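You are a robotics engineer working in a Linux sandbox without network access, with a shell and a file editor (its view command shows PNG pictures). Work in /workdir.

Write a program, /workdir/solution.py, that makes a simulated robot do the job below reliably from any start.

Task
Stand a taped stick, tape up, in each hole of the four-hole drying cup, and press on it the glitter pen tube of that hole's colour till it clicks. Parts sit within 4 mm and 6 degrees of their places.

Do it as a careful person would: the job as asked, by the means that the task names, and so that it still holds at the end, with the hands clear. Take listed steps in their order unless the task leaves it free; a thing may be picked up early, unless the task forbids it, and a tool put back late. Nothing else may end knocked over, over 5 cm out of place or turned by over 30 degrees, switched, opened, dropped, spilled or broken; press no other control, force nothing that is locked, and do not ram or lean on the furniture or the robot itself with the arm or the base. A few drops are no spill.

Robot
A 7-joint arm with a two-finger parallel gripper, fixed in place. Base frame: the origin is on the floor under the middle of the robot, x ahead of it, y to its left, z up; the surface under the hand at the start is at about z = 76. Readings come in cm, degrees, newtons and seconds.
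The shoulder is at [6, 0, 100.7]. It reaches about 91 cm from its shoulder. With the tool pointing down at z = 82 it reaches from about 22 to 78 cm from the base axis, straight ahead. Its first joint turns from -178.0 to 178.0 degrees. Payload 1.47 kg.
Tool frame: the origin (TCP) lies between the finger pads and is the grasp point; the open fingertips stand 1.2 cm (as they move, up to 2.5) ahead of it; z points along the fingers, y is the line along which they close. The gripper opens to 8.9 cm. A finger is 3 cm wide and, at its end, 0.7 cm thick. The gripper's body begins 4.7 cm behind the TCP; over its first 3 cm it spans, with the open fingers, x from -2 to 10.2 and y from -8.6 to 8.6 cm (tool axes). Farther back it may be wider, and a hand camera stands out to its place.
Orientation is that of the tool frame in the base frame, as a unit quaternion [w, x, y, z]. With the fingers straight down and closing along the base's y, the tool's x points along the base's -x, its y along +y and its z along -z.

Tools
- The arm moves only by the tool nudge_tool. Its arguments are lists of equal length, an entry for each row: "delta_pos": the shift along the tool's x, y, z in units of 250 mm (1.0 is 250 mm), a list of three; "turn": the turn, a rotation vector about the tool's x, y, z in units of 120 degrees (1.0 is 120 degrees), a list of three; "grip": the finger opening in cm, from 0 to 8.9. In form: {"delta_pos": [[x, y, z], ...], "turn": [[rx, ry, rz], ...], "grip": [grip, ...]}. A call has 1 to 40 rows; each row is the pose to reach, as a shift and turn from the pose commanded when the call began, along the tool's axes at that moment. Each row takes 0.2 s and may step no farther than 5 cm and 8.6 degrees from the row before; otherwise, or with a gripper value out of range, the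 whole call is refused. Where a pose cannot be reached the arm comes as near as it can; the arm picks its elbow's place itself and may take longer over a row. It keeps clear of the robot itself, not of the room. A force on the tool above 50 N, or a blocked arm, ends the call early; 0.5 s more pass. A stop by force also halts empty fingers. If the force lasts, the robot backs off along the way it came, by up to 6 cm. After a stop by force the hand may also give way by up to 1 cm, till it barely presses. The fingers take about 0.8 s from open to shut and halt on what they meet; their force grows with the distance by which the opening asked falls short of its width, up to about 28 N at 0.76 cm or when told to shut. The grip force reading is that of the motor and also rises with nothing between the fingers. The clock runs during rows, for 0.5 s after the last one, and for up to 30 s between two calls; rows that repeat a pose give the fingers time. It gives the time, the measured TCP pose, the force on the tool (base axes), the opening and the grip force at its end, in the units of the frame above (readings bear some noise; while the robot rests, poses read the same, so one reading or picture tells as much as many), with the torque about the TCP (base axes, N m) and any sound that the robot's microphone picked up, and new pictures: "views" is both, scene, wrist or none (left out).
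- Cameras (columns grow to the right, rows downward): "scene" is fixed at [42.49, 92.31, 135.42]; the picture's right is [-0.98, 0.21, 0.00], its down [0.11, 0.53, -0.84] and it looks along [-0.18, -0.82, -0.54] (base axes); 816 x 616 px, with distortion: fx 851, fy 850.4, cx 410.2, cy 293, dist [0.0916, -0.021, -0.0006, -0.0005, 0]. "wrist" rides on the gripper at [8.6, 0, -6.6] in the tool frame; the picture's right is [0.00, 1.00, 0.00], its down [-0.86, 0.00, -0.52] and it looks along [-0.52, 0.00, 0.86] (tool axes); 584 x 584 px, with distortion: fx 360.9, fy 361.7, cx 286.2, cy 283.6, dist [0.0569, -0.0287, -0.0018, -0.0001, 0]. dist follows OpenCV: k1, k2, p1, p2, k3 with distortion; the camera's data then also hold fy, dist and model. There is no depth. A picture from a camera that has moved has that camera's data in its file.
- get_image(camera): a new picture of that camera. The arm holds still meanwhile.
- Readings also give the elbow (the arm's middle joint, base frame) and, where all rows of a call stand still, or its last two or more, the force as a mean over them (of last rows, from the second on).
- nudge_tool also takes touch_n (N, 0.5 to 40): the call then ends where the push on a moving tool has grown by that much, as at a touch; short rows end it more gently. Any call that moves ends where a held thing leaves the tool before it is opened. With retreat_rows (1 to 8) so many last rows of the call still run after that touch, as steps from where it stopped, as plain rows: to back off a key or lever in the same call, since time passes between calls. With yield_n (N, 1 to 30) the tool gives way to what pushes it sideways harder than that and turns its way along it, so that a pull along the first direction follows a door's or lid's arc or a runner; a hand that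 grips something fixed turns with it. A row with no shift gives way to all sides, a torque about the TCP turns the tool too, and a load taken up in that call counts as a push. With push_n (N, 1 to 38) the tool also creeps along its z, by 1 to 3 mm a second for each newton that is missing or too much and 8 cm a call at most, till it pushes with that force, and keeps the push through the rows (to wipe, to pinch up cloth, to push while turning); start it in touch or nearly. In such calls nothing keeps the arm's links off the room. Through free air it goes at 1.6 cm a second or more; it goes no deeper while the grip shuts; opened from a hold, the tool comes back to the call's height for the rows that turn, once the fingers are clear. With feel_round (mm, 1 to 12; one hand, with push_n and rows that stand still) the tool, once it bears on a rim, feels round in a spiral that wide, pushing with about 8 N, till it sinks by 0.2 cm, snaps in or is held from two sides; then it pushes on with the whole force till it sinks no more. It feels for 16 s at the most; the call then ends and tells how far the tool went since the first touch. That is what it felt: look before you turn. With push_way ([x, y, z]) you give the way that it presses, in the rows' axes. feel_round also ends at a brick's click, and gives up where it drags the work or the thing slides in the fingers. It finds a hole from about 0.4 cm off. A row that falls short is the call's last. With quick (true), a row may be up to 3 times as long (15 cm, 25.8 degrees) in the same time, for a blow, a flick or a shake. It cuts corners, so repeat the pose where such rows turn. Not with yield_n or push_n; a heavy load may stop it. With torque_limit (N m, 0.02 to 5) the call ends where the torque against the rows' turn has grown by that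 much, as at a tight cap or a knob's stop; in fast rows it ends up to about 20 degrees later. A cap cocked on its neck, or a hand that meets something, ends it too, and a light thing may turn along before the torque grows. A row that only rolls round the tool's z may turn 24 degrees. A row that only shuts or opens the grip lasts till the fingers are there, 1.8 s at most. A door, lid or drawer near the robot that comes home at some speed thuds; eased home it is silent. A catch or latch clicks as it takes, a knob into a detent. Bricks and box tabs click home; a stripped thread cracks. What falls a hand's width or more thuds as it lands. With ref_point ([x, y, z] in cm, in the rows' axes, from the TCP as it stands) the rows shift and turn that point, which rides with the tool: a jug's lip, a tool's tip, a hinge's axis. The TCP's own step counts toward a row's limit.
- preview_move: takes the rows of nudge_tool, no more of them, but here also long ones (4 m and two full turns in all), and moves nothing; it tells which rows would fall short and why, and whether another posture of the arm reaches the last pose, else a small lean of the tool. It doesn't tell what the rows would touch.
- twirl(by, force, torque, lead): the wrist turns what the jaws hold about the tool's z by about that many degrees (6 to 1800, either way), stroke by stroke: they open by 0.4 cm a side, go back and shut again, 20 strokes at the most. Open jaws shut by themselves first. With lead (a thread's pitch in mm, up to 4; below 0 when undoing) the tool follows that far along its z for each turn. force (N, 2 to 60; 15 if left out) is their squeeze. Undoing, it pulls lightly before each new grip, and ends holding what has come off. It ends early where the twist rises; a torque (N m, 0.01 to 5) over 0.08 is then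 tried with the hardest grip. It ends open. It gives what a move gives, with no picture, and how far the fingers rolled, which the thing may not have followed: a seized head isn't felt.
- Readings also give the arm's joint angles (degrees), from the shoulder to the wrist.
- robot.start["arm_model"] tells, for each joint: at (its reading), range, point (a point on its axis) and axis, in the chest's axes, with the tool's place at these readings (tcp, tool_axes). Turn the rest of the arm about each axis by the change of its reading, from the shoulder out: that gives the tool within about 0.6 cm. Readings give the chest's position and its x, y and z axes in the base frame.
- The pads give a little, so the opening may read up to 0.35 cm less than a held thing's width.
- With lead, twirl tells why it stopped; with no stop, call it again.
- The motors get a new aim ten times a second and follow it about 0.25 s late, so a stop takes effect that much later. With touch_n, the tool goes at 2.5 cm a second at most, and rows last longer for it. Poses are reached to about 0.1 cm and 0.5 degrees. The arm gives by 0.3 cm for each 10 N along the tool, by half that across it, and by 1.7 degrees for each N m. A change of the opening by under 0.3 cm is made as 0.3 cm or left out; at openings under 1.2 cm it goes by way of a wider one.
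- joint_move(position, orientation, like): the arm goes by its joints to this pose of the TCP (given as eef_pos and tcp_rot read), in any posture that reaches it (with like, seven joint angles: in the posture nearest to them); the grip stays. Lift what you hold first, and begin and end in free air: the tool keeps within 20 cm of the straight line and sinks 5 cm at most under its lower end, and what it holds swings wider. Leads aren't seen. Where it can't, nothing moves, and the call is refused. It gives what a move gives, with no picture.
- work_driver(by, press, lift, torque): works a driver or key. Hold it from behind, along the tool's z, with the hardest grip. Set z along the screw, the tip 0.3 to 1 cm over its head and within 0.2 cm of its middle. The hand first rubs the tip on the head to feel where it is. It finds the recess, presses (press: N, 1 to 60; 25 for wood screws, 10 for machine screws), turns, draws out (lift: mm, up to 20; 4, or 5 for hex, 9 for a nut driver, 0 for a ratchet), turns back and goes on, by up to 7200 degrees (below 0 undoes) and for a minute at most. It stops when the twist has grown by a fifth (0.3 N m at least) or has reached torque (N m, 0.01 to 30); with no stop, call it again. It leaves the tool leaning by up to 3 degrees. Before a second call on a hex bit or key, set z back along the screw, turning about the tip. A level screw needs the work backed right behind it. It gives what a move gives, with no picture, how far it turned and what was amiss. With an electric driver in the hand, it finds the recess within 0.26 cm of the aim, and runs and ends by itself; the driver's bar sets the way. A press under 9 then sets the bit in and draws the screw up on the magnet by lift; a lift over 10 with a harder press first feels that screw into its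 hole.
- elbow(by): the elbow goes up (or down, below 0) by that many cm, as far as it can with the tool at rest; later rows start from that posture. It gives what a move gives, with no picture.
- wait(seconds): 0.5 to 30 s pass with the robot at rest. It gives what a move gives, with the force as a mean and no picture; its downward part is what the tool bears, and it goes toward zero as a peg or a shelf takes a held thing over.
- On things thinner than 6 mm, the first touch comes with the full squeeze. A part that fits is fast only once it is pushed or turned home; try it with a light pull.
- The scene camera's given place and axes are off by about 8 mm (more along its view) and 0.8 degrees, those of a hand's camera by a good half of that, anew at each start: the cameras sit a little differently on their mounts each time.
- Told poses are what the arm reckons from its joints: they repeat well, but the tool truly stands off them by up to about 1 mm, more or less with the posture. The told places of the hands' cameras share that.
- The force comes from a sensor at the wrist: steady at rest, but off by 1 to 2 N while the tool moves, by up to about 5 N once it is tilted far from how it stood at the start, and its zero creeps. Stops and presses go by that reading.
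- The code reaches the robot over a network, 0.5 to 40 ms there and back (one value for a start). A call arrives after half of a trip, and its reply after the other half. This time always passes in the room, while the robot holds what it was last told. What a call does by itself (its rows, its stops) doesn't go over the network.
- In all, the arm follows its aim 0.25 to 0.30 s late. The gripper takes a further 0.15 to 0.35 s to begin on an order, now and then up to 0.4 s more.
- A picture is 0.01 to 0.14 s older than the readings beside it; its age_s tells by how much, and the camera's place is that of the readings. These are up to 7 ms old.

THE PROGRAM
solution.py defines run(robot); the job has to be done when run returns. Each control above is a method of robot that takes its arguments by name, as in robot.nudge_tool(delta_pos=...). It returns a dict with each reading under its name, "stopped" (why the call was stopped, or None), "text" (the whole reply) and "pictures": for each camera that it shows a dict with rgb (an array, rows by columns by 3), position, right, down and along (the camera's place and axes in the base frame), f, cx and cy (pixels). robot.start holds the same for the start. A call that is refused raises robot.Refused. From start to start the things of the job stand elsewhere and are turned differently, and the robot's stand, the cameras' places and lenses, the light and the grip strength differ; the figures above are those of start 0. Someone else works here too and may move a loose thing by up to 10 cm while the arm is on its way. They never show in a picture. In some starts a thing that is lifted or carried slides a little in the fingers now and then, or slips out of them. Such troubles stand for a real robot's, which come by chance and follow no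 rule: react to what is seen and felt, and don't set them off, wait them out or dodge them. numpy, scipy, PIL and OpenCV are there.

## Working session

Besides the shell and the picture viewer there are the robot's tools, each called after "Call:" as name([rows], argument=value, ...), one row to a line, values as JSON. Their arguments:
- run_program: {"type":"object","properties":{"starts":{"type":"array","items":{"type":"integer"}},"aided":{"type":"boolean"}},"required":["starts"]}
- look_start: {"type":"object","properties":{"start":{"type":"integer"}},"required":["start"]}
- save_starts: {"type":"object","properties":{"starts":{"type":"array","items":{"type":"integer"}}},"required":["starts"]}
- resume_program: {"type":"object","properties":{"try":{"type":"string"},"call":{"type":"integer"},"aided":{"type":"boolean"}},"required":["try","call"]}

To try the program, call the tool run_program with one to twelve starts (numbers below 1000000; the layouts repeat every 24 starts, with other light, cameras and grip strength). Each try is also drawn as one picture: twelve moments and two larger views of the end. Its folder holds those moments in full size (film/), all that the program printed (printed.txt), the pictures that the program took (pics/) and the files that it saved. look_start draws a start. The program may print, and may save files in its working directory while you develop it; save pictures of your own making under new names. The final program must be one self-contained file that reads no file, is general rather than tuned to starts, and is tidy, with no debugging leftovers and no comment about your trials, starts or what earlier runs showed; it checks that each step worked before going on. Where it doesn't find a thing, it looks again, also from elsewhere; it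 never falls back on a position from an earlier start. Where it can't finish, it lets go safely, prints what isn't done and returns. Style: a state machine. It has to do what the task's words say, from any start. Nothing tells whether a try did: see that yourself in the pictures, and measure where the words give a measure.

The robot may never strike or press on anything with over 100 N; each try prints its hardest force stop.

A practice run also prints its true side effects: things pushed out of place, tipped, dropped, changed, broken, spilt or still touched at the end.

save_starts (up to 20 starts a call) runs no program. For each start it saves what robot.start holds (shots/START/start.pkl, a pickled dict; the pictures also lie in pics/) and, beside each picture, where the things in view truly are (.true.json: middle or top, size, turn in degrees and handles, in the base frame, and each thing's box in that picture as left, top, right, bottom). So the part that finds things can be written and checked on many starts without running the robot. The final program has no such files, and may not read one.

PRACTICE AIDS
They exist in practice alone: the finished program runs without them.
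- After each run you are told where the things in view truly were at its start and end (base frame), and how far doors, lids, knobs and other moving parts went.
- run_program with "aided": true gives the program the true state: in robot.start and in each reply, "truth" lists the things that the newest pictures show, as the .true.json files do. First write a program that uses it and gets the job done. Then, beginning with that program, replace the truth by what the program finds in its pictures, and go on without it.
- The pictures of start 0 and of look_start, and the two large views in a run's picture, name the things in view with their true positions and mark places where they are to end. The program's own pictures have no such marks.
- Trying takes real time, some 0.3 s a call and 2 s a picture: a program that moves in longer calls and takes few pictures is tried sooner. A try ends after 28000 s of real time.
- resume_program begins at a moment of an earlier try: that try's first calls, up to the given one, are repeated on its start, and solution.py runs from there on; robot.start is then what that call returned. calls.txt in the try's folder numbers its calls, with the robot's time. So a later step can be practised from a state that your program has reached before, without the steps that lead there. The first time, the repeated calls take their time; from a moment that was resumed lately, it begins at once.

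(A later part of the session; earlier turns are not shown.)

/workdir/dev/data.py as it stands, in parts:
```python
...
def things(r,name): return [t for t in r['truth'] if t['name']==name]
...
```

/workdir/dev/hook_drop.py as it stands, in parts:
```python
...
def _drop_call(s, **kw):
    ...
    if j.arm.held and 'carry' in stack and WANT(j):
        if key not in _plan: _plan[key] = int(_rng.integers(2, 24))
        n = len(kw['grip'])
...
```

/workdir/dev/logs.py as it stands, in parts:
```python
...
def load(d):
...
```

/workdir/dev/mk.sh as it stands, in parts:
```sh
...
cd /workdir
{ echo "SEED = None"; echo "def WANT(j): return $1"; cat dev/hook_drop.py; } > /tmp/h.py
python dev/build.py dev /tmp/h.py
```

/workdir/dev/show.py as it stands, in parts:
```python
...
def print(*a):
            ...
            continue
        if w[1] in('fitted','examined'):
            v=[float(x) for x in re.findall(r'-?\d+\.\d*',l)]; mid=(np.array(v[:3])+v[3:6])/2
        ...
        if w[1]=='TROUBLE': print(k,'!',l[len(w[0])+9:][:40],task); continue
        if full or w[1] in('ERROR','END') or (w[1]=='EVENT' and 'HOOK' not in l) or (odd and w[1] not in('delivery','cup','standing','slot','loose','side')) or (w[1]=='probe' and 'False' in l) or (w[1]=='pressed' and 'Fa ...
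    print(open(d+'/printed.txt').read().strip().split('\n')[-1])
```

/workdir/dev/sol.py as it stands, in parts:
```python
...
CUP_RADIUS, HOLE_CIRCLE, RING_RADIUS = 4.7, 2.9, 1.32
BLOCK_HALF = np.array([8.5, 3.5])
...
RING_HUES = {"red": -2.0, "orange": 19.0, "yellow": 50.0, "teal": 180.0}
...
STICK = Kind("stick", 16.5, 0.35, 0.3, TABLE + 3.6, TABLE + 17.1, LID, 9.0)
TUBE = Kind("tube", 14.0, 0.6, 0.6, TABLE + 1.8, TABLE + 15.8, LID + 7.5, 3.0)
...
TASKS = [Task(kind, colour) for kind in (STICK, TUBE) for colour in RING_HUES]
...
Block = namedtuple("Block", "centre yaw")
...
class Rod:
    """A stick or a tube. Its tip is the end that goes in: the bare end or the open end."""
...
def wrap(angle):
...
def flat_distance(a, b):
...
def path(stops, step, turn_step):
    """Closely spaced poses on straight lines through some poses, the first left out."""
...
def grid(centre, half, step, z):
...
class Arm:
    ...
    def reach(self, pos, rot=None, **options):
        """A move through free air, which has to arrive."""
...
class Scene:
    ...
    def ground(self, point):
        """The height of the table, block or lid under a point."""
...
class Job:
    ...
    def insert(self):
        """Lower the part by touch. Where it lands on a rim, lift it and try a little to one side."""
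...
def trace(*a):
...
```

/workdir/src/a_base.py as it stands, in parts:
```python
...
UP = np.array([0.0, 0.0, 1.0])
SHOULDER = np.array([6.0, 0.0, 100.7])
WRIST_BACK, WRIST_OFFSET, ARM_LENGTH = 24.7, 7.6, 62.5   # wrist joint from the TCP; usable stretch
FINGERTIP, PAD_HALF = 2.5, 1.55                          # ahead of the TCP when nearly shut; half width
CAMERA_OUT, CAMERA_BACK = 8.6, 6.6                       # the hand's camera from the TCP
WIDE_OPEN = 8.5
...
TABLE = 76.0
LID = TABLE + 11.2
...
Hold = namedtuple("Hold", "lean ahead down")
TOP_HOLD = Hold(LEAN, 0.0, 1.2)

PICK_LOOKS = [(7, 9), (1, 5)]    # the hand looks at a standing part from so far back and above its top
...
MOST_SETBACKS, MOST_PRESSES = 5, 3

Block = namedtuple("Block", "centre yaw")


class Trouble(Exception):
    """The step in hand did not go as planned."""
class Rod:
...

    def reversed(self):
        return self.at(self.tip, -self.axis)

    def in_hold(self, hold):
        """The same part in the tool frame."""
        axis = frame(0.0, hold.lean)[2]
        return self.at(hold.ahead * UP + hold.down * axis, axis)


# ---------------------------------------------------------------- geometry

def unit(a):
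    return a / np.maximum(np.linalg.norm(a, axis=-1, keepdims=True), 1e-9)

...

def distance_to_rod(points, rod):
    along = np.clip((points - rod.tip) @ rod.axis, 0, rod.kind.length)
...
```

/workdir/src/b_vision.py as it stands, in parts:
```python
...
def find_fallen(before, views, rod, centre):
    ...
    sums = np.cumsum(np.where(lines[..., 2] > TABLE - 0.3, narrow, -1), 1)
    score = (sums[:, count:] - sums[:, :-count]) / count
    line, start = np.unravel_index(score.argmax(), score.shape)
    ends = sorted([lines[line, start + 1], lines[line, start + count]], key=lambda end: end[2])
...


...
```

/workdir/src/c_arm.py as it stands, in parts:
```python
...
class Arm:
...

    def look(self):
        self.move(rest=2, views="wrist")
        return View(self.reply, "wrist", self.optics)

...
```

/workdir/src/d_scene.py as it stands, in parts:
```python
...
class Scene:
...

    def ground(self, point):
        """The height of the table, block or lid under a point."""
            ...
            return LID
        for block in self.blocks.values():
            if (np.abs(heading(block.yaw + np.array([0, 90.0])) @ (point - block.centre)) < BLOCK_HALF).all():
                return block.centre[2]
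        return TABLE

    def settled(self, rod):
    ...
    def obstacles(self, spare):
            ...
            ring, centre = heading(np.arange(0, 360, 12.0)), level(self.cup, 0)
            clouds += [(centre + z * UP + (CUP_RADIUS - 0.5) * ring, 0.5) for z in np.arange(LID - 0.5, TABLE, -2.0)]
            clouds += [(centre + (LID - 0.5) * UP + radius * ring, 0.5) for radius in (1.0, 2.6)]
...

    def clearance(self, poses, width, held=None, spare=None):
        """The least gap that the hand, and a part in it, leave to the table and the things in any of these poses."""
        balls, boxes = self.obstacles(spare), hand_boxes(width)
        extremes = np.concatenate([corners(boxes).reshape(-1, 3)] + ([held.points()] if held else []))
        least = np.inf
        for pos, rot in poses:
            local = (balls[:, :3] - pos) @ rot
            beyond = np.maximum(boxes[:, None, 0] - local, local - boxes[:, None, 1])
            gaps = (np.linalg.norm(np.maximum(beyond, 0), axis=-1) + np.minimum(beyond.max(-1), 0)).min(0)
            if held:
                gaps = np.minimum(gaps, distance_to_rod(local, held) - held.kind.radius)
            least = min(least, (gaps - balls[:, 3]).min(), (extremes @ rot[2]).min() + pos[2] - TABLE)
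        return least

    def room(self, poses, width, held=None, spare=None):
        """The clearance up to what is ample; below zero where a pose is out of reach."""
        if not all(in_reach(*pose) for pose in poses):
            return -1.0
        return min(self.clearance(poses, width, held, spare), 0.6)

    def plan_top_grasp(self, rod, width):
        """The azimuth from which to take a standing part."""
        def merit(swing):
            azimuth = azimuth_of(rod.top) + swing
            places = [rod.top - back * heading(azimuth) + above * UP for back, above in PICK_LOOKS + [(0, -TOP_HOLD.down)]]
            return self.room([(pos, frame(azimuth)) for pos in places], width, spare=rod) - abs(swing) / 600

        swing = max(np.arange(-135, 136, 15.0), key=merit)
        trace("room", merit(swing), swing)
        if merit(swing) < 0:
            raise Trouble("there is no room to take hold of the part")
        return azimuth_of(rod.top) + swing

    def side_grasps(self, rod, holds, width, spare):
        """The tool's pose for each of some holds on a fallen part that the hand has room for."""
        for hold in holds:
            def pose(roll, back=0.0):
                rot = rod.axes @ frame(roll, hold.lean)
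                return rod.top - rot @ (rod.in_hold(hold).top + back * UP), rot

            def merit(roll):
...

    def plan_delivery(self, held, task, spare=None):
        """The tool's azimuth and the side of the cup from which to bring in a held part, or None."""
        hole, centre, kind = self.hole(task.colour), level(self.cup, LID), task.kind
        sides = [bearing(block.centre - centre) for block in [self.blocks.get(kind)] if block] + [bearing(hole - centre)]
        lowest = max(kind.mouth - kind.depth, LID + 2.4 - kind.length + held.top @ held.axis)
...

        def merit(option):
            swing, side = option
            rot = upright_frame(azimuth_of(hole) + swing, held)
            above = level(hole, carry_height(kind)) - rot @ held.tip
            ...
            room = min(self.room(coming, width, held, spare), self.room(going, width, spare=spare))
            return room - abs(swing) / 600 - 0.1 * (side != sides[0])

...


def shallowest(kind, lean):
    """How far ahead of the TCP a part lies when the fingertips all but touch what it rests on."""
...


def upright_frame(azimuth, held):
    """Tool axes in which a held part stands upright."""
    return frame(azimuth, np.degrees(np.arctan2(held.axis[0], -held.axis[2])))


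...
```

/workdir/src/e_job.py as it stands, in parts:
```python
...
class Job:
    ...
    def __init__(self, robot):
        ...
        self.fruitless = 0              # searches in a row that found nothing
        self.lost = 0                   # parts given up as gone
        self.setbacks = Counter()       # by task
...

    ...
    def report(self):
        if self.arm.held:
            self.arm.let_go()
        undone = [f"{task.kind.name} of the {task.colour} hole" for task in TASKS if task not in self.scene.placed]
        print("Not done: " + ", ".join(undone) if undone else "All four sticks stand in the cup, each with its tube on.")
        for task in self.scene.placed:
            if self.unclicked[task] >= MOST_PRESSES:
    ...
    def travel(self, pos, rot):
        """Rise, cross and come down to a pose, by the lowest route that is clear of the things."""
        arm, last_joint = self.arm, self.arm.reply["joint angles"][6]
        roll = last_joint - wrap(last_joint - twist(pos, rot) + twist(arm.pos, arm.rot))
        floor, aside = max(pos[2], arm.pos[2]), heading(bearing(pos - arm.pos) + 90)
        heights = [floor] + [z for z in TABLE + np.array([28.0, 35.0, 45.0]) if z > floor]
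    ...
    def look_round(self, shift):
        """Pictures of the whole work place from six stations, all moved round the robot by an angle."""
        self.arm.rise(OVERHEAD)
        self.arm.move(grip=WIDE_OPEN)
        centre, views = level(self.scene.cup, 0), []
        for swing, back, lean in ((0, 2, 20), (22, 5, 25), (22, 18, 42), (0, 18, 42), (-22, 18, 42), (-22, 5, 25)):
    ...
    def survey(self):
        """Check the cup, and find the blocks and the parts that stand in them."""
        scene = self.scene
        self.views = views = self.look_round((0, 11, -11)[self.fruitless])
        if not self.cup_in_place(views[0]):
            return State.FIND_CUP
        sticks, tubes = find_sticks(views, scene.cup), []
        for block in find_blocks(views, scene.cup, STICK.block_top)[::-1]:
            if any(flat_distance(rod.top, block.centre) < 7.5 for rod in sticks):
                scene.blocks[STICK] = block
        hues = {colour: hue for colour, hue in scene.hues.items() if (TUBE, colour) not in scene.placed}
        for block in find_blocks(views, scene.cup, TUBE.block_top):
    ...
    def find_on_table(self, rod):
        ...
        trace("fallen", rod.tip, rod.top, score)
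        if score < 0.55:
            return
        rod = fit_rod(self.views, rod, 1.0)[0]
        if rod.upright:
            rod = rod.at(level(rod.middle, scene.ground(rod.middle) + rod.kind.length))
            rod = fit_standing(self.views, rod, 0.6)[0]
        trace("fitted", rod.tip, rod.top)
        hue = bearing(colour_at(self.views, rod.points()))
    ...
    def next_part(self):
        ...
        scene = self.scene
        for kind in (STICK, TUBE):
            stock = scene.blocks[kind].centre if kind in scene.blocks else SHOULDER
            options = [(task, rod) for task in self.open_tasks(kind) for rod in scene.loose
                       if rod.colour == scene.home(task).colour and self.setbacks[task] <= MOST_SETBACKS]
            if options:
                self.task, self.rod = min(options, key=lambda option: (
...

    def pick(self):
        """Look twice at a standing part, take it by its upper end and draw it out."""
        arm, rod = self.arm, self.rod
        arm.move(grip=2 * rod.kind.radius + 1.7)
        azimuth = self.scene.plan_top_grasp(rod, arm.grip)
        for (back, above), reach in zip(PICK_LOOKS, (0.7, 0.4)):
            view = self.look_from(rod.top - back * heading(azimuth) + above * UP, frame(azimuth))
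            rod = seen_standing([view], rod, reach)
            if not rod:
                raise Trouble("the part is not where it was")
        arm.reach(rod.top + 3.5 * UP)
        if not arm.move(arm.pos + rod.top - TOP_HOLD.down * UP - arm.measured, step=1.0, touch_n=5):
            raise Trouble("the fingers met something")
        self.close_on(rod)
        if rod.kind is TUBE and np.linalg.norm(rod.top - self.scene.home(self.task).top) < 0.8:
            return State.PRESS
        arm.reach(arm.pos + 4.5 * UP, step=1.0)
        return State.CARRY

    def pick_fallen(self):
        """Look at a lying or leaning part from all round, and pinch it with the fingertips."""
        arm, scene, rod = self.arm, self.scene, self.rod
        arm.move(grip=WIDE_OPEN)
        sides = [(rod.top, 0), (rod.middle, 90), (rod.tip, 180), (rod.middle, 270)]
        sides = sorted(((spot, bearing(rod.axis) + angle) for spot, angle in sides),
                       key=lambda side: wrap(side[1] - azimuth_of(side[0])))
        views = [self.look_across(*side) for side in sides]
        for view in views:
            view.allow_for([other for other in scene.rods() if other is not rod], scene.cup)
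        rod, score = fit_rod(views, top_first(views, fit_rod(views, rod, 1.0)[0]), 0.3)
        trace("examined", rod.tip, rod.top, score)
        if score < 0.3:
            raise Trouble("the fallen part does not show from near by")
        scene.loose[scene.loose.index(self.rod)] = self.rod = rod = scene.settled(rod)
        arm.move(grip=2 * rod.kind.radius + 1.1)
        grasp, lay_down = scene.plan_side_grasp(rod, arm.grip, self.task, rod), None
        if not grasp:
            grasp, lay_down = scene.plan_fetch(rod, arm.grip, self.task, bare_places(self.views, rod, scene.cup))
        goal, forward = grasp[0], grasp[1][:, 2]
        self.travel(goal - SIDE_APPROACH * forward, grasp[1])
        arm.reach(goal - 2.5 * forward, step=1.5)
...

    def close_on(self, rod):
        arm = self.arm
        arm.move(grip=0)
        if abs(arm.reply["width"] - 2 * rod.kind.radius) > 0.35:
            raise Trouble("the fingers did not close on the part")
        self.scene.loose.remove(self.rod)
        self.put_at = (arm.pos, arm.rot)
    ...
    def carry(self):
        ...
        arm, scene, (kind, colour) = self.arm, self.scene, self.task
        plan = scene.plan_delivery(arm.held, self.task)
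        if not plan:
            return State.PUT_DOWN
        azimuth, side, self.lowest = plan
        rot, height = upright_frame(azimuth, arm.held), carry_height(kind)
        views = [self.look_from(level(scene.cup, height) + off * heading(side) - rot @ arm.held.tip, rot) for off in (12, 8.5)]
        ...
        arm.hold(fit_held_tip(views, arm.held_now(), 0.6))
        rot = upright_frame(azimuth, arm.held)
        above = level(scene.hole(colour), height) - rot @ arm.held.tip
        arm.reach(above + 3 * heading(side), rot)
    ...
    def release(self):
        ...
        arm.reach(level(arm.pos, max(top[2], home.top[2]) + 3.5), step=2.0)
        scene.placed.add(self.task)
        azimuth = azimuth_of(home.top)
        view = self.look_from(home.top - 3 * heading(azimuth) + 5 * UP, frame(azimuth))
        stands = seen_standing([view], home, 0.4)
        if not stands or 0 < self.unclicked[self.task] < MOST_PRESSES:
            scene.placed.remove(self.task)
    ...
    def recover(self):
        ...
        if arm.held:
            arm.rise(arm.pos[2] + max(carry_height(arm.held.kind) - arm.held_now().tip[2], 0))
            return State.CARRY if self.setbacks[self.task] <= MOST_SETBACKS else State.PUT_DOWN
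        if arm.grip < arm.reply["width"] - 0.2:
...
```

```bash
cd /workdir && python - <<'E'
p='src/a_base.py'; s=open(p).read()
s=s.replace('''TOP_HOLD = Hold(LEAN, 0.0, 1.2)
''','''TOP_HOLDS = [Hold(LEAN, ahead, 1.2 + 0.9 * ahead) for ahead in (0.0, 2.2, 3.6)]
''')
s=s.replace('''    def reversed(self):
        return self.at(self.tip, -self.axis)

    def in_hold(self, hold):
        """The same part in the tool frame."""
        axis = frame(0.0, hold.lean)[2]
        return self.at(hold.ahead * UP + hold.down * axis, axis)
''','''    def reversed(self):
        return self.at(self.tip, -self.axis)

    def swung(self, angle, down):
        """The same part, turned on the table about a point so far under its top."""
        pivot = self.top - down * self.axis
        return self.moved(-pivot).moved(pivot, turn(UP, angle))

    def grasp(self, hold, roll):
        """The tool's pose for a hold, rolled round the part by an angle."""
        rot = self.axes @ frame(roll, hold.lean)
        return self.top - hold.down * self.axis - hold.ahead * rot[:, 2], rot
''')
open(p,'w').write(s)

p='src/d_scene.py'; s=open(p).read()
s=s.replace("np.arange(LID - 0.5, TABLE, -2.0)","np.arange(LID - 0.5, TABLE, -0.9)")
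old=s[s.index("    def clearance("):s.index("    def plan_delivery(")]
new='''    def clearance(self, poses, width, held=None, spare=None):
        """The least gap that the hand, the forearm and a held part leave to the table and the things."""
        balls, boxes = self.obstacles(spare), hand_boxes(width)
        extremes = np.concatenate([corners(boxes).reshape(-1, 3)] + ([held.points()] if held else []))
        least = np.inf
        for pos, rot in poses:
            local = (balls[:, :3] - pos) @ rot
            beyond = np.maximum(boxes[:, None, 0] - local, local - boxes[:, None, 1])
            gaps = (np.linalg.norm(np.maximum(beyond, 0), axis=-1) + np.minimum(beyond.max(-1), 0)).min(0)
            wrist = pos - WRIST_BACK * rot[:, 2]
            elbow = level((wrist + SHOULDER) / 2, max(wrist[2], LOWEST_ELBOW))
            gaps = np.minimum(gaps, distance_to_line(balls[:, :3], wrist, elbow) - FOREARM_RADIUS)
            if held:
                gaps = np.minimum(gaps, distance_to_line(local, held.tip, held.top) - held.kind.radius)
            least = min(least, (gaps - balls[:, 3]).min(), (extremes @ rot[2]).min() + pos[2] - TABLE)
        return least

    def room(self, poses, width, held=None, spare=None):
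        """The clearance up to what is ample; below zero where a pose is out of reach."""
        lowest = min((corners(hand_boxes(width)) @ rot[2]).min() + pos[2] - TABLE for pos, rot in poses)
        if lowest < 0 or not all(in_reach(*pose) for pose in poses):
            return -1.0
        return min(self.clearance(poses, width, held, spare), 0.6)

    def plan_top_grasp(self, rod, width):
        """The hold and the azimuth with which to take a standing part, or None."""
        def merit(hold, swing):
            azimuth = azimuth_of(rod.top) + swing
            looks = [(rod.top - back * heading(azimuth) + above * UP, frame(azimuth)) for back, above in PICK_LOOKS]
            return self.room(looks + [rod.at(rod.top).grasp(hold, azimuth)], width, spare=rod) - abs(swing) / 600

        for hold in TOP_HOLDS:
            swing = max(np.arange(-135, 136, 15.0), key=partial(merit, hold))
            trace("room", hold.ahead, merit(hold, swing), swing)
            if merit(hold, swing) > 0:
                return hold, azimuth_of(rod.top) + swing
        return None

    def side_grasp(self, rod, hold, width, spare):
        """The tool's pose for a hold on a fallen part, if the hand has room for it."""
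        def merit(roll):
            pos, rot = rod.grasp(hold, roll)
            poses = [(pos - back * rot[:, 2], rot) for back in (0.45, 2.0, 4.0, SIDE_APPROACH)]
            return self.room(poses, width, spare=spare) - min(abs(roll), 50) / 200

        rolls = (0, 4, 8, 15, 30, 45) + ((70, 100, 130, 160) if abs(rod.axis[2]) > 0.4 else ())
        roll = max((sign * roll for roll in rolls for sign in (1, -1)), key=merit)
        return rod.grasp(hold, roll) if merit(roll) > 0.2 else None

    def plan_side_grasp(self, rod, task):
        """A way to take a fallen part so that it can go straight into its place, or None."""
        kind, width = rod.kind, 2 * rod.kind.radius + 1.1
        depths = [(50, 0.5), (75, 1.0), (90, 1.2), (90, 1.7)] + [(lean, shallowest(kind, lean)) for lean in (90, 75, 62)]
        for down, (lean, ahead) in product((1.6, 4.6, 3.0, 6.0, 7.5, 9.0), depths):
            pose = self.side_grasp(rod, Hold(lean, ahead, down), width, rod)
            if pose and self.plan_delivery(rod.moved(-pose[0]).moved(rot=pose[1].T), task, rod):
                trace("side grasp", lean, ahead, down)
                return Grasp(pose, width, rod, None)
        return None

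    def plan_fetch(self, rod, places):
        """A way to take a fallen part anyhow, and to lay it in the first of some places that suits; or None."""
        kind = rod.kind
        easy = Hold(90, shallowest(kind, 90), 1.6)
        places = list(islice((place for place in places if self.side_grasp(place, easy, 5.0, rod)), 40))
        downs = kind.length / 2 + np.array([0, 1, -1, 2, -2, 2.7, -2.7]) * kind.length / 5.6
        for skew, lean, down, way in product((0, 17, -17, 32, -32), (90, 115, 130, 142), downs, (1, -1)):
            width = (2 * kind.radius + 2 * PAD_HALF * np.sin(np.radians(abs(skew)))) / np.cos(np.radians(skew)) + 1.1
            swung = (rod if way > 0 else rod.reversed()).swung(skew, down)
            pose = self.side_grasp(swung, Hold(lean, shallowest(kind, lean), down), width, rod)
            swung = swung if way > 0 else swung.reversed()
            if not pose or skew and self.gap_round(swung, rod) < 0:
                continue
            for place in places:
                change = place.axes @ swung.axes.T
                there, rot = place.top + change @ (pose[0] - swung.top), change @ pose[1]
                if abs(twist(there, rot)) < 150 and self.room([(there + rise * UP, rot) for rise in (1, 4, 8)], width, spare=rod) > 0.5:
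                    trace("fetch", skew, lean, down, way, "to", place.tip, place.top)
                    return Grasp(pose, width, swung, (there, rot))
        return None

    def gap_round(self, rod, spare):
        balls = self.obstacles(spare)
        return (distance_to_line(balls[:, :3], rod.tip, rod.top) - balls[:, 3]).min() - rod.kind.radius

'''
s=s.replace(old,new)
s=s.replace('''        hole, centre, kind = self.hole(task.colour), level(self.cup, LID), task.kind
''','''        if not 0 < lean_of(held) < 100:
            return None
        hole, centre, kind = self.hole(task.colour), level(self.cup, LID), task.kind
''')
s=s.replace('''def upright_frame(azimuth, held):
    """Tool axes in which a held part stands upright."""
    return frame(azimuth, np.degrees(np.arctan2(held.axis[0], -held.axis[2])))
''','''def lean_of(held):
    """The tool's lean at which a held part stands upright."""
    return np.degrees(np.arctan2(held.axis[0], -held.axis[2]))
''')
s=s.replace("upright_frame(azimuth_of(hole) + swing, held)","frame(azimuth_of(hole) + swing, lean_of(held))")
open(p,'w').write(s)

p='src/a_base.py'; s=open(p).read()
old=s[s.index("def distance_to_rod"):]
new='''def distance_to_line(points, a, b):
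    along = np.clip((points - a) @ unit(b - a), 0, np.linalg.norm(b - a))
    return np.linalg.norm(points - a - along[..., None] * unit(b - a), axis=-1)


'''
s=s.replace(old,new)
s=s.replace('''FINGERTIP, PAD_HALF''','''FOREARM_RADIUS, LOWEST_ELBOW = 6.0, 114.0
FINGERTIP, PAD_HALF''',1)
s=s.replace('''Block = namedtuple("Block", "centre yaw")
''','''Block = namedtuple("Block", "centre yaw")
# rod: the part as it lies once the fingers have shut; lay_down: a pose to take it to first, or None
Grasp = namedtuple("Grasp", "pose width rod lay_down")
''')
open(p,'w').write(s)
E
python dev/build.py none; ls shots/0 shots/0/pics; python - <<'E'
import json,glob
for f in glob.glob('/workdir/shots/0/pics/*scene*.true.json'): print(str(json.load(open(f)))[:900])
E
```

```text
shots/0:
pics
start.pkl

shots/0/pics:
000_scene.json
000_scene.png
000_scene.true.json
000_wrist.json
000_wrist.png
000_wrist.true.json
{'time_s': 0.0, 'things': [{'name': 'four-hole drying cup', 'centre': [39.2, 40.5, 81.6], 'size': [9.5, 9.3, 11.2], 'yaw': -112.0, 'tilt': 0, 'foot_top_z': [76.0, 87.2], 'box': [261, 415, 382, 586]}, {'name': 'taped stick', 'centre': [17.6, 50.7, 84.8], 'size': [0.7, 0.7, 16.5], 'yaw': -46.0, 'tilt': 0, 'foot_top_z': [76.6, 93.1], 'box': [609, 442, 643, 579]}, {'name': 'taped stick', 'centre': [20.5, 47.7, 84.8], 'size': [0.7, 0.7, 16.5], 'yaw': -46.0, 'tilt': 0, 'foot_top_z': [76.6, 93.1], 'box': [560, 420, 587, 554]}, {'name': 'taped stick', 'centre': [23.4, 44.7, 84.8], 'size': [0.7, 0.7, 16.5], 'yaw': -46.0, 'tilt': 0, 'foot_top_z': [76.6, 93.1], 'box': [514, 400, 536, 531]}, {'name': 'taped stick', 'centre': [26.4, 41.7, 84.8], 'size': [0.7, 0.7, 16.5], 'yaw': -46.0, 'tilt': 0, 'foot_top_z': [76.6, 93.1], 'box': [472, 381, 487, 510]}, {'name': 'glitter pen tube', 'centre':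 [50.6, 23
```

```bash
cd /workdir && sed -i 's/looks + \[rod.at(rod.top).grasp(hold, azimuth)\]/looks + [rod.grasp(hold, azimuth)]/' src/d_scene.py && python dev/build.py none && cat > dev/mc.py <<'E'
import sys,json,glob,time; sys.path.insert(0,'/workdir/dev')
import sol; from sol import *
from collections import Counter
np.set_printoptions(precision=1,suppress=True,linewidth=200)
last=[]
sol.trace=lambda *a: last.append(a)
def layout(n):
    T=[]
    for f in glob.glob(f'/workdir/shots/{n}/pics/*.true.json'):
        for t in json.load(open(f))['things']:
            if not any(np.allclose(t['centre'],u['centre']) for u in T): T.append(t)
    g=lambda nm:[t for t in T if t['name']==nm]
    cup,st,tu=g('four-hole drying cup'),g('taped stick'),g('glitter pen tube')
    if len(cup)<1 or len(st)<4 or len(tu)<4: return None
    s=Scene(); s.cup=np.array([*cup[0]['centre'][:2],cup[0]['yaw']+45.]); s.hole_number=dict(zip(RING_HUES,range(4)))
    for kind,L in((STICK,st),(TUBE,tu)):
        s.blocks[kind]=Block(level(np.mean([t['centre'] for t in L],0),kind.block_top),L[0]['yaw'])
    s.loose=[Rod(TUBE,level(t['centre'],TUBE.stock_top),UP,c) for t,c in zip(tu,RING_HUES)]
    s.placed={t for t in TASKS if t.kind is STICK}
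    return s
def bare(s,rod):
    u=heading(azimuth_of(level(s.cup,0))); out=[]
    mids=grid(s.cup,30,2.5,TABLE).reshape(-1,3)
    patch=np.array(list(product(np.linspace(-1,1,15)*(rod.kind.length/2+1.5),np.linspace(-3,3,5),[0])))
    for az in np.arange(0,360,20.):
        P=mids[:,None]+patch@turn(UP,az).T
        d=(P-level(s.cup,TABLE))@u
        ok=(d>-20)&(d<14)&(flat_distance(P,s.cup)>CUP_RADIUS+.5)
        for b in s.blocks.values():
            ok&=~(np.abs((P-b.centre)@heading(b.yaw+np.array([0,90.])).T)<BLOCK_HALF+.7).all(-1)
        out+=[rod.at(m+rod.kind.tip_radius*UP+rod.kind.length/2*heading(az),heading(az)) for m in mids[ok.all(1)]]
    return sorted(out,key=lambda p:flat_distance(p.top,rod.top)+flat_distance(p.tip,rod.tip))
rng=np.random.default_rng(int(sys.argv[1])); C=Counter(); N=int(sys.argv[2])
while sum(C.values())<N:
    n=rng.integers(24); s=layout(n)
    if s is None: continue
    order=sorted([t for t in TASKS if t.kind is TUBE],key=lambda t:-flat_distance(s.hole(t.colour),s.blocks[TUBE].centre))
    k=rng.integers(4)
    for t in order[:k]: s.placed.add(t); s.loose=[r for r in s.loose if r.colour!=t.colour]
    task=order[k]; old=[r for r in s.loose if r.colour==task.colour][0]; s.loose.remove(old)
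    mid=level(old.top+rng.uniform(0,10)*unit(level(s.cup,old.top[2])-old.top)+rng.normal(0,6,3),TABLE+.6); az=rng.uniform(0,360)
    rod=old.at(mid+7*heading(az),heading(az))
    if any(s.ground(p)>TABLE for p in rod.points()) or s.gap_round(rod,None)<0: continue
    s.loose.append(rod); t0=time.time(); last.clear()
    g=s.plan_side_grasp(rod,task); how='direct'
    if not g:
        g=s.plan_fetch(rod,bare(s,rod)); how='fetch' if g else 'none'
        if g:
            skew=last[-1][1]; how='fetch skew' if skew else how
            ch=g.lay_down[1]@g.pose[1].T; pl=g.rod.moved(-g.pose[0]).moved(g.lay_down[0],ch)
            s.loose[-1]=pl
            if not s.plan_side_grasp(pl,task): how+=' then stuck'
    C[how]+=1
    if how!='direct' and how!='fetch': print(n,k,how,'r %.1f'%flat_distance(mid,SHOULDER),'twist %.0f'%wrap(az-azimuth_of(mid)),'gap %.1f'%s.gap_round(rod,s.loose[-1]),'t %.1f'%(time.time()-t0))
print(C)
E
(timeout 550 python dev/mc.py 1 60 > tmp/mc1.txt & timeout 550 python dev/mc.py 2 60 > tmp/mc2.txt; wait); cat tmp/mc1.txt tmp/mc2.txt
```

```text
16 1 fetch skew r 78.0 twist -53 gap 7.4 t 2.5
19 3 fetch skew r 77.6 twist -111 gap 10.6 t 2.7
22 3 fetch skew r 79.9 twist 103 gap 4.3 t 3.5
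6 0 fetch skew r 80.0 twist 51 gap 5.4 t 3.2
3 1 none r 75.3 twist -78 gap 2.3 t 4.5
Counter({'direct': 44, 'fetch': 11, 'fetch skew': 4, 'none': 1})
20 2 none r 64.1 twist 113 gap 0.1 t 8.4
14 3 fetch skew r 74.1 twist 89 gap 1.1 t 4.7
3 1 fetch skew r 77.3 twist -116 gap 4.0 t 3.3
14 2 fetch skew r 78.8 twist 74 gap 3.3 t 2.7
9 1 none r 77.4 twist -80 gap 1.0 t 3.4
Counter({'direct': 44, 'fetch': 11, 'fetch skew': 3, 'none': 2})
```

```bash
cd /workdir && python - <<'E'
def sub(p,pairs):
    s=open(p).read()
    for a,b in pairs:
        assert s.count(a)==1,(p,a,s.count(a))
        s=s.replace(a,b)
    open(p,'w').write(s)
def between(p,a,b):
    s=open(p).read(); return s[s.index(a):s.index(b,s.index(a))]

sub('src/b_vision.py',[('''    score = (sums[:, count:] - sums[:, :-count]) / count
''','''    borne = np.minimum(lines[:, count:, 2], lines[:, 1:1 - count, 2]) < STICK.block_top + 2
    borne |= flat_distance((lines[:, count:] + lines[:, :-count]) / 2, centre) < CUP_RADIUS + 2
    score = borne * (sums[:, count:] - sums[:, :-count]) / count
''')])

sub('src/c_arm.py',[('''    def look(self):
''','''    def lift_elbow(self):
        if self.reply["elbow"][2] < LOWEST_ELBOW + 8:
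            self.reply = self.robot.elbow(by=20)

    def untangle(self):
        """Where the joints have wound up, go high above the things and back to the usual posture."""
        joints, azimuth = np.array(self.reply["joint angles"]), azimuth_of(self.pos)
        if abs(joints[0] - azimuth) < 80 and np.abs(joints[[2, 4]]).max() < 100 and abs(joints[6]) < 165:
            return
        z = OVERHEAD + (20 if self.held else 7)
        *via, (pos, rot) = column(self.pos, self.rot, max(z, self.pos[2]))
        self.move(pos, rot, via=via[1:])
        if self.pos[2] > z - 4:
            pos, rot = level(SHOULDER + 42 * heading(azimuth), z), frame(azimuth)
            trace("untangle", joints)
            self.reply = self.robot.joint_move(
                position=pos.tolist(), orientation=np.roll(Rotation.from_matrix(rot).as_quat(), 1).tolist(),
                like=[float(azimuth), *USUAL_JOINTS])
            self.settle([(pos, rot)])
            trace("untangled", self.reply["joint angles"], self.reply["eef_pos"], self.reply["stopped"])

    def look(self):
''')])
sub('src/a_base.py',[('''FOREARM_RADIUS, LOWEST_ELBOW = 6.0, 114.0
''','''FOREARM_RADIUS, LOWEST_ELBOW = 6.0, 114.0
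USUAL_JOINTS = (-25.0, 0.0, 100.0, 0.0, 75.0, 0.0)       # from the second joint on
''')])

sub('src/d_scene.py',[('''    def plan_delivery(self, held, task, spare=None):''','''    def plan_delivery(self, held, task, spare=None, favoured=0.0):'''),
("return room - abs(swing) / 600 - 0.1","return room - abs(swing - favoured) / 600 - 0.1"),
('''    def ground(self, point):''','''    def on_block(self, point, block):
        return (np.abs(heading(block.yaw + np.array([0, 90.0])) @ (point - block.centre)) < BLOCK_HALF).all()

    def ground(self, point):'''),
('''        for block in self.blocks.values():
            if (np.abs(heading(block.yaw + np.array([0, 90.0])) @ (point - block.centre)) < BLOCK_HALF).all():
                return block.centre[2]
        return TABLE
''','''        return next((block.centre[2] for block in self.blocks.values() if over_block(point, block)), TABLE)
'''),
('''    def on_block(self, point, block):
        return (np.abs(heading(block.yaw + np.array([0, 90.0])) @ (point - block.centre)) < BLOCK_HALF).all()

''',''),
('''def shallowest(kind, lean):''','''def over_block(point, block):
    return (np.abs(heading(block.yaw + np.array([0, 90.0])) @ (point - block.centre)) < BLOCK_HALF).all()


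def shallowest(kind, lean):'''),
])

J='src/e_job.py'
sub(J,[
('''        self.lost = 0  ''','''        self.passed_over = []           # parts that the hand has no room to take for now
        self.lost = 0  '''),
('''        arm, last_joint = self.arm, self.arm.reply["joint angles"][6]
        roll = last_joint - wrap(last_joint - twist(pos, rot) + twist(arm.pos, arm.rot))
''','''        arm = self.arm
        arm.lift_elbow()
        wound = -arm.reply["joint angles"][6]
        roll = twist(pos, rot) - wound - wrap(twist(arm.pos, arm.rot) - wound)
'''),
('''        self.arm.rise(OVERHEAD)
        self.arm.move(grip=WIDE_OPEN)
        centre, views''','''        self.arm.untangle()
        self.arm.rise(OVERHEAD)
        self.arm.move(grip=WIDE_OPEN)
        centre, views'''),
('''        for block in find_blocks(views, scene.cup, STICK.block_top)[::-1]:
            if any(flat_distance(rod.top, block.centre) < 7.5 for rod in sticks):
                scene.blocks[STICK] = block
''','''        for block in find_blocks(views, scene.cup, STICK.block_top):
            if any(over_block(rod.top, block) for rod in sticks):
                scene.blocks[STICK] = block
                break
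        sticks = [rod for rod in sticks if STICK not in scene.blocks or over_block(rod.top, scene.blocks[STICK])]
'''),
('''        if score < 0.55:
            return
        rod = fit_rod(self.views, rod, 1.0)[0]
''','''        if score < 0.55:
            return
        rod, score = fit_rod(self.views, rod, 1.0)
        trace("outline", score)
        if score < 0.33:
            return
'''),
('''            options = [(task, rod) for task in self.open_tasks(kind) for rod in scene.loose
                       if rod.colour == scene.home(task).colour and self.setbacks[task] <= MOST_SETBACKS]
''','''            options = [(task, rod) for task in self.open_tasks(kind) if self.setbacks[task] <= MOST_SETBACKS
                       for rod in scene.loose if rod.colour == scene.home(task).colour and rod not in self.passed_over]
'''),
('''        scene = self.scene
        for kind in (STICK, TUBE):
            stock =''','''        scene = self.scene
        self.arm.untangle()
        for kind in (STICK, TUBE):
            stock ='''),
(between(J,"    def pick(self):","    def close_on("),'''    def pick(self):
        """Look twice at a standing part, take it by its upper end and draw it out."""
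        arm, rod = self.arm, self.rod
        arm.move(grip=2 * rod.kind.radius + 1.7)
        plan = self.scene.plan_top_grasp(rod, arm.grip)
        if not plan:
            return self.pass_over()
        hold, azimuth = plan
        for (back, above), reach in zip(PICK_LOOKS, (0.7, 0.4)):
            view = self.look_from(rod.top - back * heading(azimuth) + above * UP, frame(azimuth))
            rod = seen_standing([view], rod, reach)
            if not rod:
                raise Trouble("the part is not where it was")
        goal = rod.grasp(hold, azimuth)[0]
        arm.reach(level(goal, rod.top[2] + 3.5))
        if not arm.move(arm.pos + goal - arm.measured, step=1.0, touch_n=5):
            raise Trouble("the fingers met something")
        self.close_on(rod)
        if rod.kind is TUBE and np.linalg.norm(rod.top - self.scene.home(self.task).top) < 0.8:
            return State.PRESS
        arm.reach(arm.pos + 4.5 * UP, step=1.0)
        return State.CARRY

    def pick_fallen(self):
        """Look at a lying or leaning part from all round, and pinch it with the fingertips."""
        arm, scene = self.arm, self.scene
        rod = self.examine(self.rod)
        scene.loose[scene.loose.index(self.rod)] = self.rod = rod
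        grasp = scene.plan_side_grasp(rod, self.task) or scene.plan_fetch(rod, bare_places(self.views, rod, scene.cup))
        if not grasp:
            return self.pass_over()
        (goal, rot), forward = grasp.pose, grasp.pose[1][:, 2]
        arm.move(grip=grasp.width)
        self.travel(goal - SIDE_APPROACH * forward, rot)
        arm.reach(goal - 2.5 * forward, step=1.5)
        touched = not arm.move(arm.pos + goal + 0.5 * forward - arm.measured, step=0.25, touch_n=4)
        trace("touched", touched, (goal - arm.measured) @ forward)
        if touched and (goal - arm.measured) @ forward > 1.2:
            raise Trouble("the fingers met something")
        self.close_on(grasp.rod)
        arm.reach(arm.pos + 4.5 * UP, step=1.0)
        self.put_at = grasp.lay_down or self.put_at
        return State.PUT_DOWN if grasp.lay_down else State.CARRY

    def examine(self, rod):
        """A fallen part as it shows from near by, from both ends and both sides."""
        scene, out = self.scene, azimuth_of(rod.middle)
        self.arm.move(grip=WIDE_OPEN)
        swings = np.clip(wrap(bearing(rod.axis) - out + 90.0 * np.arange(4)), -150, 150)
        spots = [rod.top, rod.middle, rod.tip, rod.middle]
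        views = [self.look_across(spots[k], out + swings[k]) for k in swings.argsort()]
        for view in views:
            view.allow_for([other for other in scene.rods() if other is not rod], scene.cup)
        rod, score = fit_rod(views, top_first(views, fit_rod(views, rod, 1.0)[0]), 0.3)
        trace("examined", rod.tip, rod.top, score)
        if score < 0.35:
            raise Trouble("the fallen part does not show from near by")
        return scene.settled(rod)

    def pass_over(self):
        trace("TROUBLE", "passed over", self.rod.tip, self.rod.top)
        self.passed_over.append(self.rod)
        return State.NEXT_PART

'''),
('''        plan = scene.plan_delivery(arm.held, self.task)
''','''        plan = scene.plan_delivery(arm.held, self.task, favoured=(0, 45, -45)[self.setbacks[self.task] % 3])
'''),
("        rot, height = upright_frame(azimuth, arm.held), carry_height(kind)","        rot, height = frame(azimuth, lean_of(arm.held)), carry_height(kind)"),
("        rot = upright_frame(azimuth, arm.held)\n","        rot = frame(azimuth, lean_of(arm.held))\n"),
('''        scene.placed.add(self.task)
        azimuth = azimuth_of(home.top)
''','''        scene.placed.add(self.task)
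        self.passed_over.clear()
        arm.untangle()
        azimuth = azimuth_of(home.top)
'''),
('''        self.arm.untangle()
        for kind in (STICK, TUBE):
            stock =''','''        for kind in (STICK, TUBE):
            stock ='''),
('''            arm.rise(arm.pos[2] + max(carry_height(arm.held.kind) - arm.held_now().tip[2], 0))
''','''            arm.untangle()
            arm.rise(arm.pos[2] + max(carry_height(arm.held.kind) - arm.held_now().tip[2], 0))
'''),
('''            arm.let_go()
        arm.rise(OVERHEAD)
''','''            arm.let_go()
        arm.untangle()
        arm.rise(OVERHEAD)
'''),
])
s=open('dev/hook_drop.py').read().replace("_rng.integers(2, 24)","_rng.integers(5, 14)"); open('dev/hook_drop.py','w').write(s)
s=open('dev/show.py').read().replace("not in('delivery','cup','standing','slot','loose','side'))","not in('delivery','cup','standing','slot','loose','bore','outline','untangled','inserted','tip'))").replace("        if w[1] in('fitted','examined'):","        if w[1]=='outline': sc+='/'+w[-1]; continue\n        if w[1]=='fitted' and '-f' not in sys.argv and float(sc[:4])>.8: continue\n        if w[1] in('fitted','examined'):"); open('dev/show.py','w').write(s)
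E
dev/mk.sh 'j.task[0] is TUBE'
```

```text
(no output)
```

Call:
run_program(starts=[11,12,13,14], aided=true)

```text
start 11: the program ran to its end; ended at 905 s after 569 calls; force stops 0; side effects: dry tube yellow on the floor; picture: runs/015_start11/film.png
truly, at the start (base frame, cm): four-hole drying cup middle [46.2, 39.6, 81.6], turned 124.0 degrees; taped stick middle [30.3, 53.7, 84.8], turned -11.0 degrees; taped stick middle [34.4, 52.9, 84.8], turned -11.0 degrees; taped stick middle [38.6, 52.1, 84.8], turned -11.0 degrees; taped stick middle [42.7, 51.3, 84.8], turned -11.0 degrees; glitter pen tube middle [59.9, 25.7, 84.8], turned -55.0 degrees; glitter pen tube middle [55.1, 32.6, 84.8], turned -55.0 degrees; glitter pen tube middle [62.3, 22.2, 84.8], turned -55.0 degrees; glitter pen tube middle [57.5, 29.1, 84.8], turned -55.0 degrees; peg block middle [58.7, 27.4, 78.3], turned -55.0 degrees; stick block middle [36.5, 52.5, 77.8], turned -11.0 degrees
truly, at the end (base frame, cm): four-hole drying cup middle [46.2, 39.6, 81.6], turned 124.0 degrees; taped stick middle [43.4, 40.1, 86.4], turned -30.0 degrees; taped stick middle [46.7, 42.4, 86.4], turned -44.0 degrees; taped stick middle [45.7, 36.7, 86.4], turned -41.0 degrees; taped stick middle [49.1, 39.0, 86.4], turned -38.0 degrees; glitter pen tube middle [45.7, 36.7, 98.7], turned 12.0 degrees; glitter pen tube middle [43.4, 40.1, 98.7], turned 53.0 degrees; glitter pen tube middle [46.7, 42.4, 98.7], turned -84.0 degrees; peg block middle [58.7, 27.4, 78.3], turned -55.0 degrees
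truly, parts that move: scale tare button slides from 0 (shut) to 2 (open) mm: -0 at the start, -0 to -0 on the way, -0 at the end
CARRY: the part slipped out of the fingers
CARRY: the part slipped out of the fingers
CARRY: the part slipped out of the fingers
CARRY: the part slipped out of the fingers
PICK_FALLEN: the fallen part does not show from near by
PICK: the part is not where it was
PICK_FALLEN: the fallen part does not show from near by
PICK_FALLEN: the fallen part does not show from near by
PICK_FALLEN: the fallen part does not show from near by
Not done: tube of the yellow hole

start 12: the program ran to its end; ended at 831 s after 541 calls; force stops 0; side effects: none; picture: runs/015_start12/film.png
truly, at the start (base frame, cm): four-hole drying cup middle [44.2, 45.5, 81.6], turned 144.0 degrees; taped stick middle [19.7, 59.5, 84.8], turned -33.0 degrees; taped stick middle [23.3, 57.3, 84.8], turned -33.0 degrees; taped stick middle [26.8, 55.0, 84.8], turned -33.0 degrees; taped stick middle [30.3, 52.7, 84.8], turned -33.0 degrees; glitter pen tube middle [45.9, 27.1, 84.8], turned -41.0 degrees; glitter pen tube middle [39.6, 32.6, 84.8], turned -41.0 degrees; glitter pen tube middle [49.1, 24.3, 84.8], turned -41.0 degrees; glitter pen tube middle [42.8, 29.8, 84.8], turned -41.0 degrees; stick block middle [25.0, 56.1, 77.8], turned -33.0 degrees
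truly, at the end (base frame, cm): four-hole drying cup middle [44.2, 45.5, 81.6], turned 144.0 degrees; taped stick middle [41.3, 45.1, 86.4], turned -57.0 degrees; taped stick middle [43.6, 48.3, 86.4], turned -54.0 degrees; taped stick middle [44.6, 42.6, 86.4], turned -54.0 degrees; taped stick middle [47.0, 45.9, 86.4], turned -55.0 degrees; glitter pen tube middle [45.1, 31.4, 84.8], turned -44.0 degrees; glitter pen tube middle [46.1, 33.7, 83.0], turned -14.0 degrees; glitter pen tube middle [52.3, 24.5, 78.4], turned 82.0 degrees; glitter pen tube middle [47.0, 45.9, 98.7], turned 60.0 degrees; peg block middle [44.3, 28.5, 78.3], turned -41.0 degrees; tile coaster middle [64.3, 48.1, 76.4], turned -41.0 degrees
truly, parts that move: scale tare button slides from 0 (shut) to 2 (open) mm: -0 at the start, -0 to -0 on the way, -0 at the end
CARRY: the part slipped out of the fingers
PICK: the part is not where it was
PICK: the part is not where it was
CARRY: the part slipped out of the fingers
CARRY: the part slipped out of the fingers
PICK: the fingers did not close on the part
PICK: the fingers did not close on the part
CARRY: the part slipped out of the fingers
PICK: the part is not where it was
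PICK: the part is not where it was
PICK: the part is not where it was
PICK: the part is not where it was
PICK: the fingers did not close on the part
PICK: the part is not where it was
Not done: tube of the red hole, tube of the orange hole, tube of the teal hole

start 13: the program ran to its end; ended at 978 s after 589 calls; force stops 0; side effects: none; picture: runs/015_start13/film.png
truly, at the start (base frame, cm): four-hole drying cup middle [54.5, 40.3, 81.6], turned -113.0 degrees; taped stick middle [42.3, 60.4, 84.8], turned -58.0 degrees; taped stick middle [44.5, 56.8, 84.8], turned -58.0 degrees; taped stick middle [46.7, 53.3, 84.8], turned -58.0 degrees; taped stick middle [49.0, 49.7, 84.8], turned -58.0 degrees; glitter pen tube middle [66.9, 17.2, 84.8], turned -78.0 degrees; glitter pen tube middle [65.1, 25.4, 84.8], turned -78.0 degrees; glitter pen tube middle [67.8, 13.1, 84.8], turned -78.0 degrees; glitter pen tube middle [66.0, 21.3, 84.8], turned -78.0 degrees
truly, at the end (base frame, cm): four-hole drying cup middle [54.5, 40.3, 81.6], turned -113.0 degrees; taped stick middle [53.4, 42.9, 86.4], turned -75.0 degrees; taped stick middle [51.8, 39.1, 86.4], turned -72.0 degrees; taped stick middle [57.2, 41.3, 86.4], turned -70.0 degrees; taped stick middle [55.5, 37.6, 86.4], turned -70.0 degrees; glitter pen tube middle [57.2, 41.3, 98.7], turned 167.0 degrees; glitter pen tube middle [66.7, 64.5, 76.6], turned -140.0 degrees; glitter pen tube middle [51.8, 39.1, 98.7], turned -71.0 degrees; glitter pen tube middle [53.4, 42.9, 98.7], turned -58.0 degrees; peg block middle [66.4, 19.3, 78.3], turned -77.0 degrees
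truly, parts that move: scale tare button slides from 0 (shut) to 2 (open) mm: -0 at the start, -0 to -0 on the way, -0 at the end
CARRY: the part slipped out of the fingers
CARRY: the part slipped out of the fingers
CARRY: the part slipped out of the fingers
CARRY: the part slipped out of the fingers
CARRY: the part slipped out of the fingers
PICK_FALLEN: the hand did not get to its place
PICK_FALLEN: the hand did not get to its place
PICK_FALLEN: the hand did not get to its place
CARRY: the part slipped out of the fingers
PICK_FALLEN: the hand did not get to its place
PICK_FALLEN: the hand did not get to its place
PICK_FALLEN: the hand did not get to its place
Not done: tube of the orange hole

start 14: the program ran to its end; ended at 763 s after 479 calls; force stops 0; side effects: none; picture: runs/015_start14/film.png
truly, at the start (base frame, cm): four-hole drying cup middle [55.9, 31.5, 81.6], turned 50.0 degrees; taped stick middle [36.1, 45.8, 84.8], turned -33.0 degrees; taped stick middle [39.6, 43.5, 84.8], turned -33.0 degrees; taped stick middle [43.1, 41.2, 84.8], turned -33.0 degrees; taped stick middle [46.6, 38.9, 84.8], turned -33.0 degrees; glitter pen tube middle [73.8, 15.2, 84.8], turned -70.0 degrees; glitter pen tube middle [70.9, 23.1, 84.8], turned -70.0 degrees; glitter pen tube middle [75.2, 11.2, 84.8], turned -70.0 degrees; glitter pen tube middle [72.3, 19.1, 84.8], turned -70.0 degrees; stick block middle [41.3, 42.3, 77.8], turned -33.0 degrees
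truly, at the end (base frame, cm): four-hole drying cup middle [55.8, 31.7, 81.6], turned 53.0 degrees; taped stick middle [52.9, 31.3, 86.4], turned -53.0 degrees; taped stick middle [55.4, 34.5, 86.5], turned -44.0 degrees; taped stick middle [56.2, 28.8, 86.4], turned -47.0 degrees; taped stick middle [58.7, 32.1, 86.4], turned -58.0 degrees; glitter pen tube middle [71.4, 14.6, 84.8], turned -87.0 degrees; glitter pen tube middle [56.4, 34.4, 94.2], turned 173.0 degrees; glitter pen tube middle [75.3, 11.2, 84.8], turned -70.0 degrees; glitter pen tube middle [72.4, 19.1, 84.8], turned -70.0 degrees; stick block middle [41.3, 42.3, 77.8], turned -34.0 degrees; wooden coaster middle [73.5, 46.0, 76.4], turned -50.0 degrees; peg block middle [73.1, 17.2, 78.3], turned -70.0 degrees; tile coaster middle [82.0, 37.5, 76.4], turned -41.0 degrees; sponge middle [56.2, 65.4, 77.6]
truly, parts that move: scale tare button slides from 0 (shut) to 2 (open) mm: -0 at the start, -0 to -0 on the way, -0 at the end
CARRY: the part slipped out of the fingers
PICK_FALLEN: the fallen part does not show from near by
PICK_FALLEN: the fallen part does not show from near by
CARRY: the part slipped out of the fingers
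INSERT: the part met nothing where it should have come to rest
INSERT: the part met nothing where it should have come to rest
INSERT: the part met nothing where it should have come to rest
RECOVER: it found no way there; nothing moved
INSERT: the part met nothing where it should have come to rest
PUT_DOWN: there is no clear way for the hand
PUT_DOWN: there is no clear way for the hand
PUT_DOWN: there is no clear way for the hand
Not done: tube of the red hole, tube of the orange hole, tube of the yellow hole, tube of the teal hole
```

```bash
cd /workdir && N=42 python dev/show.py runs/015_start1[24] | cut -c1-160
```

```text
== runs/015_start12
155 ! the part slipped out of the fingers ('tube', 'red')
176 ! the part is not where it was ('tube', 'red')
197 ! the part is not where it was ('tube', 'red')
223 ! the part slipped out of the fingers ('tube', 'yellow')
283 ! the part slipped out of the fingers ('tube', 'orange')
307 ! the fingers did not close on the part ('tube', 'orange')
331 ! the fingers did not close on the part ('tube', 'orange')
358 ! the part slipped out of the fingers ('tube', 'teal')
402 ! the part is not where it was ('tube', 'red')
423 ! the part is not where it was ('tube', 'red')
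444 ! the part is not where it was ('tube', 'red')
465 ! the part is not where it was ('tube', 'orange')
489 ! the fingers did not close on the part ('tube', 'orange')
510 ! the part is not where it was ('tube', 'orange')
524 STATE VERIFY None
537 END clock 831.20 cpu 46.78
Not done: tube of the red hole, tube of the orange hole, tube of the teal hole
== runs/015_start14
156 ! the part slipped out of the fingers ('tube', 'teal')
196 fitted [63.6 55.2 80.6] 0.56/0.36 | err [ 7.91 20.82 -5.81] az -138 tilt 42.8 true yaw -39.0 tilt 0
196 PICK_FALLEN ('tube', 'teal')
212 examined [64.2 57.4 77.6] 0.30 | err [ 8.54 23.01 -8.84] az -158 tilt 47.6 true yaw -39.0 tilt 0
212 ! the fallen part does not show from near  ('tube', 'teal')
252 fitted [62.8 55.3 80.3] 0.56/0.36 | err [ 7.11 20.93 -6.08] az -146 tilt 42.6 true yaw -39.0 tilt 0
252 PICK_FALLEN ('tube', 'teal')
268 examined [60.5 54.9 81. ] 0.21 | err [ 4.83 20.46 -5.37] az -154 tilt 42.8 true yaw -39.0 tilt 0
268 ! the fallen part does not show from near  ('tube', 'teal')
308 fitted [61.3 54.6 81.4] 0.55/0.41 | err [ 5.59 20.18 -5.02] az -132 tilt 26.2 true yaw -39.0 tilt 0
320 ! the part slipped out of the fingers ('tube', 'orange')
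360 PICK_FALLEN ('tube', 'orange')
375 examined [65.4 24.6 78.2] 0.49 | err [ 0.2  -0.14  0.22] az -30 tilt 77.8 true yaw -137.0 tilt 102
375 side grasp 90 1.70 7.50
381 touched True -0.21
394 probe [0. 0. 0.] False [56.01 34.61 94.89] [-0.8, -1.0, 3.4]
397 probe [0.25 0.   0.  ] False [56.21 34.66 94.8 ] [-0.8, -1.0, 1.5]
400 probe [0.13 0.22 0.  ] True [56.08 34.87 93.7 ] [0.2, -0.4, 1.7]
401 ! the part met nothing where it should hav ('tube', 'orange')
402 untangle [ -23.9   27.2   41.8  120.7  100.6   61.5 -148.5]
414 probe [0. 0. 0.] False [55.94 34.69 95.02] [1.8, -0.8, 2.0]
417 probe [0.25 0.   0.  ] False [56.26 34.64 95.02] [2.0, -0.7, 2.2]
420 probe [0.13 0.22 0.  ] False [56.12 34.85 95.01] [1.4, -1.0, 2.2]
423 probe [-0.12  0.22  0.  ] False [55.89 34.85 95.03] [1.9, -0.8, 2.0]
426 probe [-0.25  0.    0.  ] False [55.69 34.67 95.  ] [2.0, -0.6, 2.4]
429 probe [-0.13 -0.22  0.  ] False [55.78 34.43 95.01] [1.8, -0.6, 2.6]
432 probe [ 0.12 -0.22  0.  ] False [56.09 34.38 94.99] [1.5, -0.6, 2.6]
435 probe [0.5 0.  0. ] True [56.4  34.68 93.75] [1.8, -0.6, 0.7]
436 ! the part met nothing where it should hav ('tube', 'orange')
437 untangle [  19.8   26.2   39.4  123.  -118.9   88.9  140.8]
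450 probe [0. 0. 0.] False [55.99 34.7  94.77] [1.1, -1.0, 2.6]
453 probe [0.25 0.   0.  ] True [56.23 34.68 93.68] [-0.1, -1.4, 1.3]
454 ! the part met nothing where it should hav ('tube', 'orange')
455 untangle [ 164.3  -56.4 -119.8  135.2   -4.7  -77.7  -45.5]
455 ! it found no way there; nothing moved ('tube', 'orange')
467 probe [0. 0. 0.] False [56.   34.59 94.78] [2.8, -0.4, 2.5]
470 probe [0.25 0.   0.  ] True [56.22 34.61 93.71] [2.0, -0.5, 0.9]
471 ! the part met nothing where it should hav ('tube', 'orange')
472 STATE PUT_DOWN ('tube', 'orange')
473 ! there is no clear way for the hand ('tube', 'orange')
473 STATE PUT_DOWN ('tube', 'orange')
```

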